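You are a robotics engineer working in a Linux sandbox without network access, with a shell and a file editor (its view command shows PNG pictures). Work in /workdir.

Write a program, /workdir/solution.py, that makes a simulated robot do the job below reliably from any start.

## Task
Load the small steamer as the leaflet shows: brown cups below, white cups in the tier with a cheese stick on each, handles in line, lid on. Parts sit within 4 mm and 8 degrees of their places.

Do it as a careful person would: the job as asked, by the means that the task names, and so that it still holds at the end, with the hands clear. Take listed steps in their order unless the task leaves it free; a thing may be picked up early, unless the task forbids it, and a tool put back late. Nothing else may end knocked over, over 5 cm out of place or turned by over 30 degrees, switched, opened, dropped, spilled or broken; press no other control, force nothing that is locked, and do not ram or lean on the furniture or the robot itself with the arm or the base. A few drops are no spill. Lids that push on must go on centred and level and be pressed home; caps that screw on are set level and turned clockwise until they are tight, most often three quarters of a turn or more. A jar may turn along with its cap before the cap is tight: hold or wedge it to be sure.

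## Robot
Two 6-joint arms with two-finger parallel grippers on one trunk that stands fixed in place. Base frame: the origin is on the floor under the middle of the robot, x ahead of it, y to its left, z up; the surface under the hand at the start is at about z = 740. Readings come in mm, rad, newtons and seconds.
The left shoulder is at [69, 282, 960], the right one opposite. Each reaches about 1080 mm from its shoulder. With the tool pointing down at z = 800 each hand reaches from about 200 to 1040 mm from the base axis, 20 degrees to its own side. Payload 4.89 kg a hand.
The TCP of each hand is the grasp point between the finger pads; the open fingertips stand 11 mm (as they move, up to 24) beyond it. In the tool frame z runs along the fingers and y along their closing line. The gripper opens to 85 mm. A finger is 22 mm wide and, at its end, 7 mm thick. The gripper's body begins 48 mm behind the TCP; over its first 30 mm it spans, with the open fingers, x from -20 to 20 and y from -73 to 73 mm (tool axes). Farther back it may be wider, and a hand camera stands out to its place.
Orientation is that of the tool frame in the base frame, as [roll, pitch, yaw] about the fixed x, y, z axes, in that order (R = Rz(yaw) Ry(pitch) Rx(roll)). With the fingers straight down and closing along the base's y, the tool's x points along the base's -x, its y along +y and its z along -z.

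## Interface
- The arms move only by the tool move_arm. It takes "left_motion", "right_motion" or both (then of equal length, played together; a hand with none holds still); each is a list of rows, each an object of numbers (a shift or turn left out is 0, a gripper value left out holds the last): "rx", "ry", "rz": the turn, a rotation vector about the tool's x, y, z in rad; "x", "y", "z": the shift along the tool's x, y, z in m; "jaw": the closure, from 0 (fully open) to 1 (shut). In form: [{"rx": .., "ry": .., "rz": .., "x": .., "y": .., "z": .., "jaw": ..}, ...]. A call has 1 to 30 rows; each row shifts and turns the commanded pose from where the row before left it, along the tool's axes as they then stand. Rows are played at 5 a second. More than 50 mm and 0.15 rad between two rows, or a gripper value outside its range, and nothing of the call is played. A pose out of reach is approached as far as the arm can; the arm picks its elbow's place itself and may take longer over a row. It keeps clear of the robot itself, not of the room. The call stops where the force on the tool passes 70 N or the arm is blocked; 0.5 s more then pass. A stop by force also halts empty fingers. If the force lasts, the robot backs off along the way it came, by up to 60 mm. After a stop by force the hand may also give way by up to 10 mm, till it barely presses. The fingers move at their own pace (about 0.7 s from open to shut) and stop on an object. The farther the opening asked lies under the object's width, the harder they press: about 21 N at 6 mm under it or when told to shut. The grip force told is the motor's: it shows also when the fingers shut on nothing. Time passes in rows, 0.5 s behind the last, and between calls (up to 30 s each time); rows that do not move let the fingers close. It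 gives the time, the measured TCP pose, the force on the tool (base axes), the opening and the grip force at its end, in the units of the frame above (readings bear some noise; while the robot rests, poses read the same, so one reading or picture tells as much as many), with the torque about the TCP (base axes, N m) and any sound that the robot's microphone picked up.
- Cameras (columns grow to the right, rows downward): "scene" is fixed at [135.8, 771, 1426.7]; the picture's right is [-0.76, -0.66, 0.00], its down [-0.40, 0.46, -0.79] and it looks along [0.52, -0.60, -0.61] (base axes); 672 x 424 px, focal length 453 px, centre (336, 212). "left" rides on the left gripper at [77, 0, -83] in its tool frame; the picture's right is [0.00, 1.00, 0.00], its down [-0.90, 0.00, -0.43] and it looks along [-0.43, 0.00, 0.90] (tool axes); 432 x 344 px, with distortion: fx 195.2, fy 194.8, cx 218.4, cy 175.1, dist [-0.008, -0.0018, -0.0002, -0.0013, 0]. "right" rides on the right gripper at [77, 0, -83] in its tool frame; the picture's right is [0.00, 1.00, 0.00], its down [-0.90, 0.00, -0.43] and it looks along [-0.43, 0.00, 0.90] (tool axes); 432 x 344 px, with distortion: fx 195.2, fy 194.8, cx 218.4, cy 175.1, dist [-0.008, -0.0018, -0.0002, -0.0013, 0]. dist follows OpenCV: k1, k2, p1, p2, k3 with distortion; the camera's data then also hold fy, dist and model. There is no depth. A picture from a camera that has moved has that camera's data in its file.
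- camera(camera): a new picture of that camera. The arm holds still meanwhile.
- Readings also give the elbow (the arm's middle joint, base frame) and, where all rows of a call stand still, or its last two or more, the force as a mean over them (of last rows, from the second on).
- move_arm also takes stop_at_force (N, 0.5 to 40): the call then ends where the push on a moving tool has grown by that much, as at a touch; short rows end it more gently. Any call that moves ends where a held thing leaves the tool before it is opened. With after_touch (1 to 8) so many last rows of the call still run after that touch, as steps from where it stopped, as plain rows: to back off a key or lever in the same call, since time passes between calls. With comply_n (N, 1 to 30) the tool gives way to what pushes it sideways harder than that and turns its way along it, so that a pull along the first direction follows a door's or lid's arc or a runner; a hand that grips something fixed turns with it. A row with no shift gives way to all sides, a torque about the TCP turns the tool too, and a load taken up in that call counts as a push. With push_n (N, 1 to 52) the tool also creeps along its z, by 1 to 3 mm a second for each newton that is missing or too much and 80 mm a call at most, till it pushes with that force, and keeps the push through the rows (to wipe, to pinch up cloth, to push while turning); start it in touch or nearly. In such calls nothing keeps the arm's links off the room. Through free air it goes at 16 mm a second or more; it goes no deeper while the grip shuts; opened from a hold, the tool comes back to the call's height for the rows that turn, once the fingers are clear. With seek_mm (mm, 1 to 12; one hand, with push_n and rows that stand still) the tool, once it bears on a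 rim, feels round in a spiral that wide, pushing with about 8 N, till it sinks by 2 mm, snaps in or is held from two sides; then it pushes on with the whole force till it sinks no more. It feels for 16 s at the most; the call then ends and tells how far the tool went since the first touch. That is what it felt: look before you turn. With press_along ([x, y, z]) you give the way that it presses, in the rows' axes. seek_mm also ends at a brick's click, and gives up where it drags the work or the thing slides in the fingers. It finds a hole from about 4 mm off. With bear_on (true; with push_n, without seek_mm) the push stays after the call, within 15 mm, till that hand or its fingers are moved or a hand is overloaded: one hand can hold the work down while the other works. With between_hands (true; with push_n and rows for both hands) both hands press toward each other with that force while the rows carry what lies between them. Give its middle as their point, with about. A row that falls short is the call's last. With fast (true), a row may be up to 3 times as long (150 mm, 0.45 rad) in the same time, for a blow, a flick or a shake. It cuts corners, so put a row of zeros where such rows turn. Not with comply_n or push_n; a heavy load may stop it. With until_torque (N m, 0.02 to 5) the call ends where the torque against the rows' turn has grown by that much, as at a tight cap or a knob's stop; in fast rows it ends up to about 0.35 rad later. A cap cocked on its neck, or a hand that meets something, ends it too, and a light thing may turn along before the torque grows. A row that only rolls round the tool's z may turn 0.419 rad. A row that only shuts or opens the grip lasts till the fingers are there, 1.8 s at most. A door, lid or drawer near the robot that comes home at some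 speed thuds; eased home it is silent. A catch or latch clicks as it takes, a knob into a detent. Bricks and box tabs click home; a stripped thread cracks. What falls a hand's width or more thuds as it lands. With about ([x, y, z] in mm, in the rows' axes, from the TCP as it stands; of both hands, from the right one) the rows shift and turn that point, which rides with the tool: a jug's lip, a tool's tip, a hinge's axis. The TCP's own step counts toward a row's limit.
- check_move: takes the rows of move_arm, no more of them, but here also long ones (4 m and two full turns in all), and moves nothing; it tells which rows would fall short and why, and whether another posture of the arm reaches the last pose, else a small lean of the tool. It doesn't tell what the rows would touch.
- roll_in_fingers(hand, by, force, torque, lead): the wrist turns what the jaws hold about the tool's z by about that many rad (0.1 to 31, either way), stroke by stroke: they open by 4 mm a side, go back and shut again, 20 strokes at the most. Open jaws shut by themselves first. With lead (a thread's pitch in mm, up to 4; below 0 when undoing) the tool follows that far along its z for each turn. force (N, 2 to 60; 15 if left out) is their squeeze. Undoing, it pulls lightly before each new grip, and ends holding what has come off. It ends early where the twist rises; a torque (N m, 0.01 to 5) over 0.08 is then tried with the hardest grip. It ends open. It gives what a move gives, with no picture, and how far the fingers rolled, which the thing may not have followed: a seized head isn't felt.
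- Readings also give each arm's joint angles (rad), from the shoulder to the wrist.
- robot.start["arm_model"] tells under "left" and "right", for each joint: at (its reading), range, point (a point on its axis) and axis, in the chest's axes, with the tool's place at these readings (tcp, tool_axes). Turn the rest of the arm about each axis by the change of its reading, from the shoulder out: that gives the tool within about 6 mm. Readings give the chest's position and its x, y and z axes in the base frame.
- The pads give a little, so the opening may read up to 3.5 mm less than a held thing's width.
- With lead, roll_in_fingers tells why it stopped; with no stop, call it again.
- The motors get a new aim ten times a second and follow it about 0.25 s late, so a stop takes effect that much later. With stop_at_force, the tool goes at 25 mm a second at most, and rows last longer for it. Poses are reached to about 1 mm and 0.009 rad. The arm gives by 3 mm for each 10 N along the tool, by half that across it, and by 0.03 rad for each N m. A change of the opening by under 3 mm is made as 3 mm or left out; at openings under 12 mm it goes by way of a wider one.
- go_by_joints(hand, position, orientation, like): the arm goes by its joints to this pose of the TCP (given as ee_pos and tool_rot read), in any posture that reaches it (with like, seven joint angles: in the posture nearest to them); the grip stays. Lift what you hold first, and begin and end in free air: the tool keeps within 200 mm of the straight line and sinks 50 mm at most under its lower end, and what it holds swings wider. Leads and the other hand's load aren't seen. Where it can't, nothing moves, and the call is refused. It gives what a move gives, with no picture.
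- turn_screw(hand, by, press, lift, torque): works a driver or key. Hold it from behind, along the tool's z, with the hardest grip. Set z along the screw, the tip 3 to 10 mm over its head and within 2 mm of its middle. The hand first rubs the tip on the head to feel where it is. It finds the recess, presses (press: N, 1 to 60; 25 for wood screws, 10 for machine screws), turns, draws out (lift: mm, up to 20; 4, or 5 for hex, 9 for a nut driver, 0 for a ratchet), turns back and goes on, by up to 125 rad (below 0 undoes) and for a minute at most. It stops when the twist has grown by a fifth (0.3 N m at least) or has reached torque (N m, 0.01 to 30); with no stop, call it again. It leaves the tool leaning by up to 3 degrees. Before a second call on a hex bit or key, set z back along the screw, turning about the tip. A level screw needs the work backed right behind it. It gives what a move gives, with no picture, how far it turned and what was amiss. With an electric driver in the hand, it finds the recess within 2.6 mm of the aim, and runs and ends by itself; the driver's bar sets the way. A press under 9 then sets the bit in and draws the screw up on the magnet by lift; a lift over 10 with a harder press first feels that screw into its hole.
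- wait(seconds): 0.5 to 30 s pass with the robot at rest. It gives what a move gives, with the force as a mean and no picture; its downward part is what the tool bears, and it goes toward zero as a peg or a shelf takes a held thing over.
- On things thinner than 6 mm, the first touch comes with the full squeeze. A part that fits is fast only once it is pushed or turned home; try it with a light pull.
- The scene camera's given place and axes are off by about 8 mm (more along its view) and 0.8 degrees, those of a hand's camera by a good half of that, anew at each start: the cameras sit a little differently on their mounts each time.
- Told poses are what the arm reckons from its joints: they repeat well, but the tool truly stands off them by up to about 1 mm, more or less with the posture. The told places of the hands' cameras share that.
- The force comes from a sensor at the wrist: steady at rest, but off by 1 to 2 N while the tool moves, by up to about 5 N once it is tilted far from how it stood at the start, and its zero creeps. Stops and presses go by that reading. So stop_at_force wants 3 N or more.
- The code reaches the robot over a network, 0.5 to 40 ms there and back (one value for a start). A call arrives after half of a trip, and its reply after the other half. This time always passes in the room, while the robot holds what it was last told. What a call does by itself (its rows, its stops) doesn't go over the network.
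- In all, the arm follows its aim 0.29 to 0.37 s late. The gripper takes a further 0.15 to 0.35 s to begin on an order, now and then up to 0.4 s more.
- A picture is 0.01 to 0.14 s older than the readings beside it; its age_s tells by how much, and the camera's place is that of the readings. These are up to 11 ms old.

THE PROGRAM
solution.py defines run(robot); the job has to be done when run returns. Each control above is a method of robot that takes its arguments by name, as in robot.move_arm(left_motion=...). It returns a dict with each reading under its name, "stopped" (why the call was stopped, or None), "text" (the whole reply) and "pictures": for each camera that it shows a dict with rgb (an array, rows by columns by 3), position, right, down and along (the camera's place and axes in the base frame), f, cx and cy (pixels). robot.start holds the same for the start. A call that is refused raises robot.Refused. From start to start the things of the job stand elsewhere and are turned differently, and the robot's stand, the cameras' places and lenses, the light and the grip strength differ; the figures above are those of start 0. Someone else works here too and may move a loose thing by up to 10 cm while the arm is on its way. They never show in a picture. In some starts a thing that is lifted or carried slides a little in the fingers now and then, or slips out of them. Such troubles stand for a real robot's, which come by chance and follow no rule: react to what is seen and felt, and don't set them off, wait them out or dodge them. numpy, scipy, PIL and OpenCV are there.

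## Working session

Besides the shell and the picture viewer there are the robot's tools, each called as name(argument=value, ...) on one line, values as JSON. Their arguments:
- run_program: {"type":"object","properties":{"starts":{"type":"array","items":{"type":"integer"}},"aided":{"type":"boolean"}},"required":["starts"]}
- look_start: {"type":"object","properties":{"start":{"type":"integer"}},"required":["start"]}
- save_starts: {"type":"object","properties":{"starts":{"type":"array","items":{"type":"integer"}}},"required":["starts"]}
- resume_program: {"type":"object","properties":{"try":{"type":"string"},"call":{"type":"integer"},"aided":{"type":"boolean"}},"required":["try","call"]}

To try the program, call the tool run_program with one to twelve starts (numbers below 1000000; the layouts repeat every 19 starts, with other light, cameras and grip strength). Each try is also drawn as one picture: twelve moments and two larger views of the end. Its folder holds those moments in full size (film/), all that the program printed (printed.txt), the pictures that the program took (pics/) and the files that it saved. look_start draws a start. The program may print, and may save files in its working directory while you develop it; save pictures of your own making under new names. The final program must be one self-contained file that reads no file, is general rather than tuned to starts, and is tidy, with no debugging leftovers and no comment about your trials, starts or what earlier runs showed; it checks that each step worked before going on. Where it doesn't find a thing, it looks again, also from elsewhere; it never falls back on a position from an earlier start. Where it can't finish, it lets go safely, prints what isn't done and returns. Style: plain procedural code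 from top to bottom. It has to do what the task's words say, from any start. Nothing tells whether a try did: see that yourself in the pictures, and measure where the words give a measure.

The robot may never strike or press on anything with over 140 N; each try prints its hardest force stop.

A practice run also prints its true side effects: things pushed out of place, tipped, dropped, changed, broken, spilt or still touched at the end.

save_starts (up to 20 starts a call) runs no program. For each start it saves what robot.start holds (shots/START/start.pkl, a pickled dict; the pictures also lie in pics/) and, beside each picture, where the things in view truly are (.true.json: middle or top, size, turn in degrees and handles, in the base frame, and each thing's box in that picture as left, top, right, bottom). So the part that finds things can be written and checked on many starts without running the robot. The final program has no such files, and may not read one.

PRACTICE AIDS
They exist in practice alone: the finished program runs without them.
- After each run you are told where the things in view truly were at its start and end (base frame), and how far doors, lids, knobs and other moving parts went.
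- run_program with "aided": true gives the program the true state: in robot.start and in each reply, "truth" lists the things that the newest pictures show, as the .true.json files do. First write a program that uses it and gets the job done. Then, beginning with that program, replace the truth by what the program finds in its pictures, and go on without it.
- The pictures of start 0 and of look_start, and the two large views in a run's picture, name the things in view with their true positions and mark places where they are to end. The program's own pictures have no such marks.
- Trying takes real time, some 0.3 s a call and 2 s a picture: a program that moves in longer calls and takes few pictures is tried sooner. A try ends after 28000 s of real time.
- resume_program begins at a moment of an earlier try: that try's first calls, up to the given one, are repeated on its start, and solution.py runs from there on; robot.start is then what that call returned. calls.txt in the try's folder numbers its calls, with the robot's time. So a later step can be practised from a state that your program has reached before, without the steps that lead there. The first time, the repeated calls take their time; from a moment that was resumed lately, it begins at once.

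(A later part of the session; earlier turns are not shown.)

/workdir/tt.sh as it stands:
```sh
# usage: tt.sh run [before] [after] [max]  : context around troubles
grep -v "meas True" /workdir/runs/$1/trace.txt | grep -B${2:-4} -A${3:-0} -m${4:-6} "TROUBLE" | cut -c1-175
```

run_program(starts=[19,20,21,22,23,24,25,26,27,28], aided=true)

```text
start 19: the program ran to its end; ended at 983 s after 494 calls; force stops 0; side effects: none; picture: runs/022_start19/film.png
truly, at the start (base frame, mm): small steamer pot middle [776.0, 78.0, 814.0], turned -90.0 degrees; small steamer tier middle [779.0, 393.0, 785.0], turned -68.0 degrees; small steamer lid middle [779.0, -227.0, 806.0], turned -90.0 degrees; brown batter cup middle [551.0, 323.0, 767.0], turned -90.0 degrees; white batter cup middle [554.0, -128.0, 767.0], turned -50.0 degrees; cheese stick middle [553.0, 200.0, 757.0], turned -11.0 degrees; brown batter cup middle [531.0, 422.0, 767.0], turned -95.0 degrees; white batter cup middle [516.0, -242.0, 767.0], turned 36.0 degrees; cheese stick middle [618.0, 147.0, 757.0], turned -2.0 degrees; brown batter cup middle [515.0, 507.0, 767.0], turned -131.0 degrees; white batter cup middle [522.0, -331.0, 767.0], turned -92.0 degrees; cheese stick middle [533.0, 112.0, 757.0], turned -27.0 degrees; brown batter cup middle [629.0, 323.0, 767.0], turned -90.0 degrees; white batter cup middle [627.0, -107.0, 767.0], turned 85.0 degrees; cheese stick middle [515.0, 198.0, 757.0], turned -102.0 degrees; brown batter cup middle [629.0, 403.0, 767.0], turned -90.0 degrees
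truly, at the end (base frame, mm): small steamer pot middle [776.0, 78.0, 814.0], turned -90.0 degrees; small steamer tier middle [776.0, 78.0, 900.0], turned -90.0 degrees; small steamer lid middle [776.0, 78.0, 978.0], turned -53.0 degrees; white batter cup middle [828.0, 107.0, 886.0], turned -21.0 degrees; cheese stick middle [724.0, 108.0, 901.0], turned -30.0 degrees; white batter cup middle [829.0, 47.0, 886.0], turned 126.0 degrees; cheese stick middle [724.0, 47.0, 901.0], turned 30.0 degrees; white batter cup middle [776.0, 18.0, 886.0], turned -122.0 degrees; cheese stick middle [775.0, 139.0, 901.0], turned 90.0 degrees; white batter cup middle [776.0, 138.0, 886.0], turned 55.0 degrees; cheese stick middle [829.0, 108.0, 901.0], turned -150.0 degrees; white batter cup middle [724.0, 48.0, 886.0], turned -97.0 degrees; cheese stick middle [829.0, 47.0, 901.0], turned 150.0 degrees; white batter cup middle [724.0, 108.0, 886.0], turned -75.0 degrees; cheese stick middle [775.0, 17.0, 901.0], turned 90.0 degrees; purple puto pack middle [696.0, -635.0, 762.0], turned 3.0 degrees
Trouble: a stick is missing.
Trouble: a stick is missing.
Trouble: a stick is missing.
Trouble: a stick is missing.
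cpu 119.4

start 20: the program ran to its end; ended at 845 s after 413 calls; force stops 0; side effects: none; picture: runs/022_start20/film.png
truly, at the start (base frame, mm): small steamer pot middle [876.0, 78.0, 814.0], turned -90.0 degrees; small steamer tier middle [879.0, 393.0, 785.0], turned -68.0 degrees; small steamer lid middle [879.0, -227.0, 806.0], turned -90.0 degrees; brown batter cup middle [655.0, 304.0, 767.0], turned -78.0 degrees; white batter cup middle [618.0, -105.0, 767.0], turned 154.0 degrees; cheese stick middle [734.0, 127.0, 757.0], turned -43.0 degrees; brown batter cup middle [623.0, 390.0, 767.0], turned -25.0 degrees; white batter cup middle [651.0, -247.0, 767.0], turned -90.0 degrees; cheese stick middle [734.0, 182.0, 757.0], turned -157.0 degrees; brown batter cup middle [651.0, 483.0, 767.0], turned -90.0 degrees; white batter cup middle [651.0, -327.0, 767.0], turned -90.0 degrees; cheese stick middle [671.0, -46.0, 757.0], turned 160.0 degrees; brown batter cup middle [729.0, 323.0, 767.0], turned -90.0 degrees; white batter cup middle [729.0, -167.0, 767.0], turned -90.0 degrees; cheese stick middle [676.0, 2.0, 757.0], turned -136.0 degrees; brown batter cup middle [729.0, 403.0, 767.0], turned -90.0 degrees
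truly, at the end (base frame, mm): small steamer pot middle [876.0, 78.0, 814.0], turned -90.0 degrees; small steamer tier middle [875.0, 79.0, 900.0], turned -91.0 degrees; small steamer lid middle [877.0, 78.0, 978.0], turned -136.0 degrees; white batter cup middle [928.0, 109.0, 886.0], turned 153.0 degrees; cheese stick middle [824.0, 50.0, 901.0], turned -152.0 degrees; white batter cup middle [877.0, 139.0, 886.0], turned -113.0 degrees; cheese stick middle [928.0, 109.0, 901.0], turned -151.0 degrees; white batter cup middle [875.0, 19.0, 886.0], turned -129.0 degrees; cheese stick middle [824.0, 112.0, 901.0], turned 149.0 degrees; white batter cup middle [927.0, 48.0, 886.0], turned -107.0 degrees; cheese stick middle [876.0, 19.0, 901.0], turned -91.0 degrees; white batter cup middle [824.0, 112.0, 886.0], turned -91.0 degrees; cheese stick middle [928.0, 49.0, 901.0], turned 148.0 degrees; white batter cup middle [823.0, 51.0, 886.0], turned -38.0 degrees; cheese stick middle [878.0, 139.0, 901.0], turned 89.0 degrees; purple puto pack middle [796.0, -635.0, 762.0], turned 3.0 degrees
cpu 88.4

start 21: the program ran to its end; ended at 809 s after 406 calls; force stops 0; side effects: none; picture: runs/022_start21/film.png
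truly, at the start (base frame, mm): small steamer pot middle [873.0, -62.0, 814.0], turned -91.0 degrees; small steamer tier middle [879.0, 252.0, 785.0], turned -69.0 degrees; small steamer lid middle [873.0, -368.0, 806.0], turned -91.0 degrees; brown batter cup middle [650.0, 185.0, 767.0], turned -91.0 degrees; white batter cup middle [633.0, -346.0, 767.0], turned 83.0 degrees; cheese stick middle [665.0, -8.0, 757.0], turned -99.0 degrees; brown batter cup middle [651.0, 265.0, 767.0], turned -91.0 degrees; white batter cup middle [649.0, -231.0, 767.0], turned -7.0 degrees; cheese stick middle [669.0, 125.0, 757.0], turned -15.0 degrees; brown batter cup middle [651.0, 345.0, 767.0], turned -91.0 degrees; white batter cup middle [616.0, -477.0, 767.0], turned -145.0 degrees; cheese stick middle [627.0, -24.0, 757.0], turned 148.0 degrees; brown batter cup middle [728.0, 184.0, 767.0], turned -91.0 degrees; white batter cup middle [724.0, -306.0, 767.0], turned -91.0 degrees; cheese stick middle [681.0, -52.0, 757.0], turned 19.0 degrees; brown batter cup middle [729.0, 264.0, 767.0], turned -91.0 degrees
truly, at the end (base frame, mm): small steamer pot middle [873.0, -62.0, 814.0], turned -91.0 degrees; small steamer tier middle [873.0, -62.0, 900.0], turned -90.0 degrees; small steamer lid middle [872.0, -62.0, 978.0], turned -91.0 degrees; white batter cup middle [873.0, -3.0, 886.0], turned 97.0 degrees; white batter cup middle [926.0, -93.0, 886.0], turned -7.0 degrees; cheese stick middle [926.0, -93.0, 901.0], turned -30.0 degrees; white batter cup middle [926.0, -32.0, 886.0], turned -94.0 degrees; cheese stick middle [926.0, -33.0, 901.0], turned -150.0 degrees; white batter cup middle [821.0, -92.0, 886.0], turned -16.0 degrees; white batter cup middle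 [821.0, -31.0, 886.0], turned -31.0 degrees; white batter cup middle [873.0, -123.0, 886.0], turned -166.0 degrees
cpu 91.6

start 22: the program ran to its end; ended at 822 s after 410 calls; force stops 0; side effects: none; picture: runs/022_start22/film.png
truly, at the start (base frame, mm): small steamer pot middle [865.0, -72.0, 814.0], turned 177.0 degrees; small steamer tier middle [779.0, 293.0, 785.0], turned -68.0 degrees; small steamer lid middle [779.0, -327.0, 806.0], turned -90.0 degrees; brown batter cup middle [551.0, 223.0, 767.0], turned -90.0 degrees; white batter cup middle [554.0, -219.0, 767.0], turned -27.0 degrees; cheese stick middle [544.0, 33.0, 757.0], turned -114.0 degrees; brown batter cup middle [515.0, 91.0, 767.0], turned 15.0 degrees; white batter cup middle [529.0, -341.0, 767.0], turned -68.0 degrees; cheese stick middle [610.0, 70.0, 757.0], turned -163.0 degrees; brown batter cup middle [551.0, 383.0, 767.0], turned -90.0 degrees; white batter cup middle [553.0, -446.0, 767.0], turned 95.0 degrees; cheese stick middle [610.0, 1.0, 757.0], turned 169.0 degrees; brown batter cup middle [629.0, 223.0, 767.0], turned -90.0 degrees; white batter cup middle [532.0, -92.0, 767.0], turned -26.0 degrees; cheese stick middle [611.0, -92.0, 757.0], turned 77.0 degrees; brown batter cup middle [575.0, 303.0, 767.0], turned 111.0 degrees
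truly, at the end (base frame, mm): small steamer pot middle [865.0, -72.0, 814.0], turned 177.0 degrees; small steamer tier middle [865.0, -73.0, 900.0], turned -4.0 degrees; small steamer lid middle [865.0, -73.0, 978.0], turned -86.0 degrees; brown batter cup middle [892.0, -124.0, 837.0], turned 169.0 degrees; white batter cup middle [898.0, -22.0, 886.0], turned -84.0 degrees; white batter cup middle [891.0, -126.0, 886.0], turned -11.0 degrees; white batter cup middle [839.0, -19.0, 886.0], turned 106.0 degrees; cheese stick middle [892.0, -125.0, 901.0], turned 117.0 degrees; white batter cup middle [925.0, -76.0, 886.0], turned -23.0 degrees; cheese stick middle [899.0, -23.0, 901.0], turned 57.0 degrees; white batter cup middle [805.0, -68.0, 886.0], turned -71.0 degrees; white batter cup middle [831.0, -123.0, 886.0], turned -109.0 degrees; cheese stick middle [924.0, -77.0, 901.0], turned -3.0 degrees; purple puto pack middle [696.0, -735.0, 762.0], turned 3.0 degrees
cpu 86.0

start 23: the program ran to its end; ended at 1085 s after 479 calls; force stops 0; side effects: none; picture: runs/022_start23/film.png
truly, at the start (base frame, mm): small steamer pot middle [871.0, 78.0, 814.0], turned -91.0 degrees; small steamer tier middle [880.0, 393.0, 785.0], turned -69.0 degrees; small steamer lid middle [952.0, -203.0, 806.0], turned -179.0 degrees; brown batter cup middle [644.0, 278.0, 767.0], turned -2.0 degrees; white batter cup middle [640.0, -94.0, 767.0], turned -16.0 degrees; cheese stick middle [689.0, 205.0, 757.0], turned -20.0 degrees; brown batter cup middle [626.0, 416.0, 767.0], turned -123.0 degrees; white batter cup middle [639.0, -242.0, 767.0], turned -91.0 degrees; cheese stick middle [647.0, 225.0, 757.0], turned 9.0 degrees; brown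 batter cup middle [654.0, 488.0, 767.0], turned -91.0 degrees; white batter cup middle [622.0, -333.0, 767.0], turned -132.0 degrees; cheese stick middle [709.0, -55.0, 757.0], turned 65.0 degrees; brown batter cup middle [729.0, 326.0, 767.0], turned -91.0 degrees; white batter cup middle [661.0, -171.0, 767.0], turned 74.0 degrees; cheese stick middle [696.0, -101.0, 757.0], turned -103.0 degrees; brown batter cup middle [730.0, 406.0, 767.0], turned -91.0 degrees
truly, at the end (base frame, mm): small steamer pot middle [871.0, 78.0, 814.0], turned -91.0 degrees; small steamer tier middle [871.0, 79.0, 900.0], turned -91.0 degrees; small steamer lid middle [872.0, 80.0, 978.0], turned 157.0 degrees; purple puto pack middle [796.0, -635.0, 762.0], turned 3.0 degrees; white puto pack middle [796.0, -730.0, 762.0], turned -2.0 degrees
Trouble: the white cup is not where it was.
Trouble: the left hand did not get to [870.  20. 998.]: stopped in row 6 (left hand): the held thing left the tool; the commanded pose is now the measured one.
Trouble: the white cup was not gripped.
Trouble: a white cup is missing.
Trouble: the white cup is not where it was.
cpu 182.5

start 24: the program ran to its end; ended at 915 s after 449 calls; force stops 0; side effects: none; picture: runs/022_start24/film.png
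truly, at the start (base frame, mm): small steamer pot middle [747.0, -11.0, 814.0], turned -180.0 degrees; small steamer tier middle [779.0, 293.0, 785.0], turned -68.0 degrees; small steamer lid middle [839.0, -285.0, 806.0], turned 171.0 degrees; brown batter cup middle [549.0, 190.0, 767.0], turned 42.0 degrees; white batter cup middle [517.0, -333.0, 767.0], turned 61.0 degrees; cheese stick middle [573.0, 103.0, 757.0], turned -86.0 degrees; brown batter cup middle [521.0, 290.0, 767.0], turned 130.0 degrees; white batter cup middle [594.0, -181.0, 767.0], turned 156.0 degrees; cheese stick middle [573.0, 53.0, 757.0], turned -96.0 degrees; brown batter cup middle [544.0, 379.0, 767.0], turned -40.0 degrees; white batter cup middle [529.0, -421.0, 767.0], turned 44.0 degrees; cheese stick middle [561.0, -102.0, 757.0], turned -13.0 degrees; brown batter cup middle [629.0, 223.0, 767.0], turned -90.0 degrees; white batter cup middle [649.0, -279.0, 767.0], turned 174.0 degrees; cheese stick middle [484.0, 91.0, 745.0], turned -88.0 degrees; brown batter cup middle [629.0, 303.0, 767.0], turned -90.0 degrees
truly, at the end (base frame, mm): small steamer pot middle [747.0, -11.0, 814.0], turned -180.0 degrees; small steamer tier middle [747.0, -10.0, 900.0], turned 0.0 degrees; small steamer lid middle [747.0, -10.0, 978.0], turned 172.0 degrees; purple puto pack middle [696.0, -735.0, 762.0], turned 3.0 degrees
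Trouble: the white cup is not where it was.
cpu 107.3

start 25: the program ran to its end; ended at 911 s after 452 calls; force stops 0; side effects: none; picture: runs/022_start25/film.png
truly, at the start (base frame, mm): small steamer pot middle [876.0, -22.0, 814.0], turned -90.0 degrees; small steamer tier middle [879.0, 293.0, 785.0], turned -68.0 degrees; small steamer lid middle [936.0, -316.0, 806.0], turned -86.0 degrees; brown batter cup middle [651.0, 223.0, 767.0], turned -90.0 degrees; white batter cup middle [712.0, -181.0, 767.0], turned -135.0 degrees; cheese stick middle [690.0, 147.0, 757.0], turned 65.0 degrees; brown batter cup middle [651.0, 303.0, 767.0], turned -90.0 degrees; white batter cup middle [581.0, -346.0, 761.0], turned 90.0 degrees; cheese stick middle [645.0, 160.0, 757.0], turned -142.0 degrees; brown batter cup middle [651.0, 383.0, 767.0], turned -90.0 degrees; white batter cup middle [665.0, -430.0, 767.0], turned -86.0 degrees; cheese stick middle [732.0, -25.0, 757.0], turned 97.0 degrees; brown batter cup middle [729.0, 223.0, 767.0], turned -90.0 degrees; white batter cup middle [612.0, -142.0, 767.0], turned 132.0 degrees; cheese stick middle [788.0, -324.0, 757.0], turned 108.0 degrees; brown batter cup middle [729.0, 303.0, 767.0], turned -90.0 degrees
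truly, at the end (base frame, mm): small steamer pot middle [876.0, -22.0, 814.0], turned -90.0 degrees; small steamer tier middle [876.0, -23.0, 900.0], turned -90.0 degrees; small steamer lid middle [876.0, -24.0, 978.0], turned -71.0 degrees; white batter cup middle [824.0, -53.0, 886.0], turned -82.0 degrees; white batter cup middle [825.0, 8.0, 886.0], turned 82.0 degrees; cheese stick middle [930.0, 6.0, 901.0], turned -150.0 degrees; white batter cup middle [930.0, 6.0, 886.0], turned -34.0 degrees; cheese stick middle [824.0, -54.0, 901.0], turned 30.0 degrees; brown batter cup middle [928.0, -52.0, 837.0], turned -120.0 degrees; white batter cup middle [928.0, -53.0, 886.0], turned 132.0 degrees; cheese stick middle [928.0, -51.0, 901.0], turned 150.0 degrees; white batter cup middle [875.0, 36.0, 886.0], turned -74.0 degrees; cheese stick middle [877.0, 36.0, 901.0], turned -90.0 degrees; white batter cup middle [877.0, -84.0, 886.0], turned -74.0 degrees; cheese stick middle [876.0, -83.0, 901.0], turned -90.0 degrees; purple puto pack middle [796.0, -735.0, 762.0], turned 3.0 degrees
Trouble: the stick is not where it was.
cpu 108.8

start 26: the program ran to its end; ended at 980 s after 459 calls; force stops 0; side effects: none; picture: runs/022_start26/film.png
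truly, at the start (base frame, mm): small steamer pot middle [826.0, 78.0, 814.0], turned -90.0 degrees; small steamer tier middle [829.0, 393.0, 785.0], turned -68.0 degrees; small steamer lid middle [829.0, -227.0, 806.0], turned -90.0 degrees; brown batter cup middle [601.0, 323.0, 767.0], turned -90.0 degrees; white batter cup middle [573.0, -170.0, 767.0], turned -42.0 degrees; cheese stick middle [636.0, 244.0, 757.0], turned -50.0 degrees; brown batter cup middle [569.0, 411.0, 767.0], turned -104.0 degrees; white batter cup middle [601.0, -247.0, 767.0], turned -90.0 degrees; cheese stick middle [664.0, 172.0, 757.0], turned -156.0 degrees; brown batter cup middle [601.0, 483.0, 767.0], turned -90.0 degrees; white batter cup middle [567.0, -348.0, 767.0], turned -47.0 degrees; cheese stick middle [675.0, -178.0, 757.0], turned 6.0 degrees; brown batter cup middle [679.0, 323.0, 767.0], turned -90.0 degrees; white batter cup middle [675.0, -119.0, 767.0], turned 72.0 degrees; cheese stick middle [588.0, 163.0, 757.0], turned -7.0 degrees; brown batter cup middle [679.0, 403.0, 767.0], turned -90.0 degrees
truly, at the end (base frame, mm): small steamer pot middle [826.0, 78.0, 814.0], turned -90.0 degrees; small steamer tier middle [827.0, 79.0, 900.0], turned -90.0 degrees; small steamer lid middle [827.0, 77.0, 978.0], turned -74.0 degrees; white batter cup middle [879.0, 49.0, 886.0], turned 33.0 degrees; cheese stick middle [826.0, 140.0, 901.0], turned -90.0 degrees; white batter cup middle [828.0, 18.0, 886.0], turned -98.0 degrees; cheese stick middle [774.0, 48.0, 901.0], turned -150.0 degrees; white batter cup middle [775.0, 108.0, 886.0], turned -159.0 degrees; white batter cup middle [879.0, 110.0, 886.0], turned 64.0 degrees; cheese stick middle [879.0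, 49.0, 901.0], turned -29.0 degrees; white batter cup middle [826.0, 139.0, 886.0], turned -160.0 degrees; cheese stick middle [878.0, 108.0, 901.0], turned -150.0 degrees; white batter cup middle [775.0, 48.0, 886.0], turned -142.0 degrees; cheese stick middle [828.0, 19.0, 901.0], turned 90.0 degrees; purple puto pack middle [746.0, -635.0, 762.0], turned 3.0 degrees; white puto pack middle [746.0, -730.0, 762.0], turned -2.0 degrees
Trouble: the brown cup is not where it was.
Trouble: the left hand did not get to [827. 139. 994.]: stopped in row 2 (left hand): the held thing left the tool; the commanded pose is now the measured one.
Trouble: the white cup has slipped out.
cpu 136.4

start 27: the program ran to its end; ended at 887 s after 431 calls; force stops 0; side effects: none; picture: runs/022_start27/film.png
truly, at the start (base frame, mm): small steamer pot middle [776.0, 78.0, 814.0], turned -90.0 degrees; small steamer tier middle [779.0, 393.0, 785.0], turned -68.0 degrees; small steamer lid middle [776.0, -248.0, 806.0], turned -178.0 degrees; brown batter cup middle [551.0, 323.0, 767.0], turned -90.0 degrees; white batter cup middle [515.0, 46.0, 767.0], turned 60.0 degrees; cheese stick middle [561.0, 174.0, 757.0], turned -41.0 degrees; brown batter cup middle [551.0, 403.0, 767.0], turned -90.0 degrees; white batter cup middle [551.0, -247.0, 767.0], turned -90.0 degrees; cheese stick middle [555.0, 273.0, 757.0], turned -130.0 degrees; brown batter cup middle [551.0, 483.0, 767.0], turned -90.0 degrees; white batter cup middle [515.0, -51.0, 767.0], turned 47.0 degrees; cheese stick middle [576.0, -26.0, 757.0], turned -118.0 degrees; brown batter cup middle [629.0, 323.0, 767.0], turned -90.0 degrees; white batter cup middle [591.0, -160.0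, 767.0], turned 165.0 degrees; cheese stick middle [609.0, 52.0, 757.0], turned 172.0 degrees; brown batter cup middle [629.0, 403.0, 767.0], turned -90.0 degrees
truly, at the end (base frame, mm): small steamer pot middle [776.0, 78.0, 814.0], turned -90.0 degrees; small steamer tier middle [776.0, 77.0, 900.0], turned -90.0 degrees; small steamer lid middle [776.0, 78.0, 978.0], turned -177.0 degrees; white batter cup middle [830.0, 108.0, 886.0], turned 68.0 degrees; cheese stick middle [778.0, 137.0, 901.0], turned -90.0 degrees; white batter cup middle [776.0, 16.0, 886.0], turned -112.0 degrees; cheese stick middle [777.0, 16.0, 901.0], turned -89.0 degrees; white batter cup middle [829.0, 48.0, 886.0], turned 3.0 degrees; cheese stick middle [830.0, 108.0, 901.0], turned -150.0 degrees; brown batter cup middle [828.0, 107.0, 837.0], turned -85.0 degrees; white batter cup middle [777.0, 138.0, 886.0], turned 143.0 degrees; white batter cup middle [725.0, 47.0, 886.0], turned -71.0 degrees; cheese stick middle [726.0, 109.0, 901.0], turned 150.0 degrees; white batter cup middle [725.0, 108.0, 886.0], turned 35.0 degrees; cheese stick middle [829.0, 48.0, 901.0], turned 150.0 degrees; purple puto pack middle [696.0, -635.0, 762.0], turned 3.0 degrees
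Trouble: the brown cup is not where it was.
cpu 103.1

start 28: the program ran to its end; ended at 882 s after 438 calls; force stops 0; side effects: none; picture: runs/022_start28/film.png
truly, at the start (base frame, mm): small steamer pot middle [926.0, 78.0, 814.0], turned -90.0 degrees; small steamer tier middle [929.0, 393.0, 785.0], turned -68.0 degrees; small steamer lid middle [929.0, -227.0, 806.0], turned -90.0 degrees; brown batter cup middle [704.0, 276.0, 767.0], turned 61.0 degrees; white batter cup middle [701.0, -167.0, 767.0], turned -90.0 degrees; cheese stick middle [723.0, 203.0, 757.0], turned -86.0 degrees; brown batter cup middle [683.0, 396.0, 767.0], turned 51.0 degrees; white batter cup middle [701.0, -247.0, 767.0], turned -90.0 degrees; cheese stick middle [761.0, 172.0, 757.0], turned 29.0 degrees; brown batter cup middle [701.0, 483.0, 767.0], turned -90.0 degrees; white batter cup middle [683.0, -343.0, 767.0], turned 56.0 degrees; cheese stick middle [780.0, -4.0, 757.0], turned 124.0 degrees; brown batter cup middle [779.0, 323.0, 767.0], turned -90.0 degrees; white batter cup middle [779.0, -167.0, 767.0], turned -90.0 degrees; cheese stick middle [778.0, -96.0, 757.0], turned 83.0 degrees; brown batter cup middle [760.0, 78.0, 767.0], turned 176.0 degrees
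truly, at the end (base frame, mm): small steamer pot middle [926.0, 78.0, 814.0], turned -90.0 degrees; small steamer tier middle [926.0, 77.0, 900.0], turned -91.0 degrees; small steamer lid middle [926.0, 77.0, 978.0], turned -76.0 degrees; white batter cup middle [978.0, 47.0, 886.0], turned -31.0 degrees; white batter cup middle [927.0, 137.0, 886.0], turned -113.0 degrees; cheese stick middle [874.0, 48.0, 901.0], turned 29.0 degrees; white batter cup middle [925.0, 17.0, 886.0], turned 63.0 degrees; cheese stick middle [926.0, 18.0, 901.0], turned 90.0 degrees; white batter cup middle [979.0, 106.0, 886.0], turned -98.0 degrees; cheese stick middle [926.0, 137.0, 901.0], turned 89.0 degrees; white batter cup middle [875.0, 108.0, 886.0], turned -145.0 degrees; cheese stick middle [977.0, 47.0, 901.0], turned -31.0 degrees; white batter cup middle [874.0, 47.0, 886.0], turned -34.0 degrees; cheese stick middle [978.0, 107.0, 901.0], turned 30.0 degrees; purple puto pack middle [846.0, -635.0, 762.0], turned 3.0 degrees
Trouble: the brown cup is not where it was.
cpu 99.3
```

```bash
cd /workdir; grep -h "GONE\|NEW\|TROUBLE" runs/022_start19/trace.txt | cut -c1-140; echo; sh tt.sh 022_start23 2 0 6 | grep -v "^--" | cut -c1-150; grep -h "GONE\|NEW" runs/022_start23/trace.txt | cut -c1-140; grep -h "LOWER" runs/022_*/trace.txt | cut -c1-100 | awk '{print $5,$9,$11}' | sort | uniq -c | sort -k3 -n | awk '{printf "%s:%s/%s/%s  ",$1,$2,$3,$4}'
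```

```text
[129 s32 286]   - GONE stick [556.  -63.2 752. ] [0.94, 0.86] err[  23.  -175.2    0.5] yaw+53 tilt 0/0
[171 s41 360]   + NEW stick [556.7 -63.2 752. ] [0.97, 1.0] err[  23.7 -175.2    0.5] yaw+57 tilt 0/0
[272 s58 557]   - GONE stick [549.4  48.4 752. ] [0.87, 0.82] err[ 16.4 -63.6   0.5] yaw-61 tilt 0/0
[294 s63 594]   + NEW stick [549.  49. 752.] [0.95, 1.0] err[ 16.  -63.    0.5] yaw-59 tilt 0/0
[376 s77 724]   - GONE stick [828.4  47.8 895.8] [0.9, 0.75] err[ -0.6 -60.2   0.3] yaw-60 tilt 0/0
[376 s77 724] TROUBLE a stick is missing
[382 s79 742]   + NEW stick [828.7  47.3 895.3] [0.89, 0.99] err[ -0.3 -60.7  -0.2] yaw-60 tilt 0/0
[382 s79 742]   - GONE stick [775.3  17.6 895.3] [0.77, 0.64] err[ 51.3 -29.4  -0.2] yaw+60 tilt 0/0
[382 s79 742]   - GONE stick [724.2  47.9 895.3] [0.83, 0.96] err[ 0.2  0.9 -0.2] yaw+0 tilt 0/0
[417 s94 810] TROUBLE a stick is missing
[421 s96 820]   + NEW stick [723.8  46.9 895.4] [0.93, 1.0] err[-0.2 -0.1 -0.1] yaw+2 tilt 0/0
[421 s96 820]   + NEW stick [775.9  17.7 895.4] [0.91, 1.0] err[ 51.9 -29.3  -0.1] yaw+61 tilt 0/0
[424 s97 832]   - GONE stick [723.3  46.7 895.6] [0.93, 1.0] err[-0.7 -0.3  0.1] yaw+2 tilt 0/0
[424 s97 832]   - GONE stick [775.5  17.5 895.6] [0.91, 1.0] err[ 51.5 -29.5   0.1] yaw+61 tilt 0/0
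[424 s97 832] TROUBLE a stick is missing
[430 s99 850]   - GONE stick [724.4 107.5 895.8] [0.84, 0.64] err[ 0.4 -0.5  0.3] yaw-1 tilt 0/0
[465 s114 916] TROUBLE a stick is missing
[469 s116 926]   + NEW stick [724.3 107.8 895.5] [0.94, 1.0] err[ 0.3 -0.2 -0. ] yaw-1 tilt 0/0
[469 s116 926]   + NEW stick [723.7  46.8 895.5] [0.92, 1.0] err[-0.3 -0.2 -0. ] yaw+1 tilt 0/0
[469 s116 926]   + NEW stick [775.7  17.3 895.5] [0.89, 1.0] err[ 51.7 -29.7  -0. ] yaw+62 tilt 0/0

[228 s50 464]   jaw 66.6 -> 67.1 0.0 N z 795.3 F [-0.3, -0.5, 0.3]
[230 s51 465]   - GONE white cup [ 639.4 -241.7  752. ] [0.68, 1.0] err[-20.6 -71.7  -0. ] tilt 0/0
[230 s51 465] TROUBLE the white cup is not where it was
[244 s54 526]   jaw 41.1 -> 49.5 31.0 N z 795.5 F [-1.2, -1.0, 3.7]
[247 s54 529]   STOP row 6 (left hand): the held thing left the t [722.0, -187.5, 927.9] [-0.7, -0.7, 0.7] 41.7
[247 s54 531] TROUBLE the left hand did not get to [870.  20. 998.]: stopped in row 6 (left hand): the held thing left the tool; the commanded pose is
[264 s58 602]   jaw 66.6 -> 67.1 0.0 N z 779.9 F [-1.3, -1.8, 3.8]
[266 s59 603]   item [0. 0. 0.] white cup [844.6 317.6 770.3] [0.48, 0.66] err[ -41.9  175.3 -113.4] tilt 81/0 
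[266 s59 603] TROUBLE the white cup was not gripped
[310 s67 701]   - GONE white cup [845.3 318.7 770.3] [0.48, 0.66] err[ -41.   176.1 -113.4] tilt 81/0
[310 s67 701]   item [ 1.  -0.  -0.1] white cup [820.9 111.4 870.5] [0.67, 1.0] err[ 0.9  0.4 -0.5] tilt 0/0 GOAL d[1.2 0.4 0. ] yaw+0.0
[310 s67 701] TROUBLE a white cup is missing
[316 s69 727] PICK left white cup [844.2 318.3 770.3] handicap 0.7 tilt 25 w 48.6
[319 s70 747]   - GONE white cup [844.2 318.3 770.3] [0.51, 0.66] err[ -42.1  175.4 -113.4] tilt 81/0
[319 s70 747] TROUBLE the white cup is not where it was
[230 s51 465]   - GONE white cup [ 639.4 -241.7  752. ] [0.68, 1.0] err[-20.6 -71.7  -0. ] tilt 0/0
[237 s53 492]   + NEW white cup [830.5 324.4 770.3] [0.51, 0.6] err[ -34.7  172.2 -113.4] tilt 81/0
[256 s57 582]   + NEW white cup [ 660.7 -170.   752. ] [0.61, 1.0] err[ 0.7  0.  -0. ] tilt 0/0
[310 s67 701]   - GONE white cup [845.3 318.7 770.3] [0.48, 0.66] err[ -41.   176.1 -113.4] tilt 81/0
[316 s69 727]   + NEW white cup [844.2 318.3 770.3] [0.51, 0.66] err[ -42.1  175.4 -113.4] tilt 81/0
[319 s70 747]   - GONE white cup [844.2 318.3 770.3] [0.51, 0.66] err[ -42.1  175.4 -113.4] tilt 81/0
[330 s73 801]   + NEW white cup [ 679.7 -243.7  770.3] [0.54, 1.0] err[-0.6  0.9 -0.4] tilt 81/79
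1:2/-0.6/45.0  1:2/-0.0/1.0  1:2/0.0/1.0  2:LOWER/enough/step  1:2/0.1/1.0  1:2/0.3/1.0  3:2/0.4/1.0  1:2/0.5/1.0  1:2/0.9/0.6  1:2/0.9/1.0  1:2/1.3/1.0  1:2/6.6/45.0  
```

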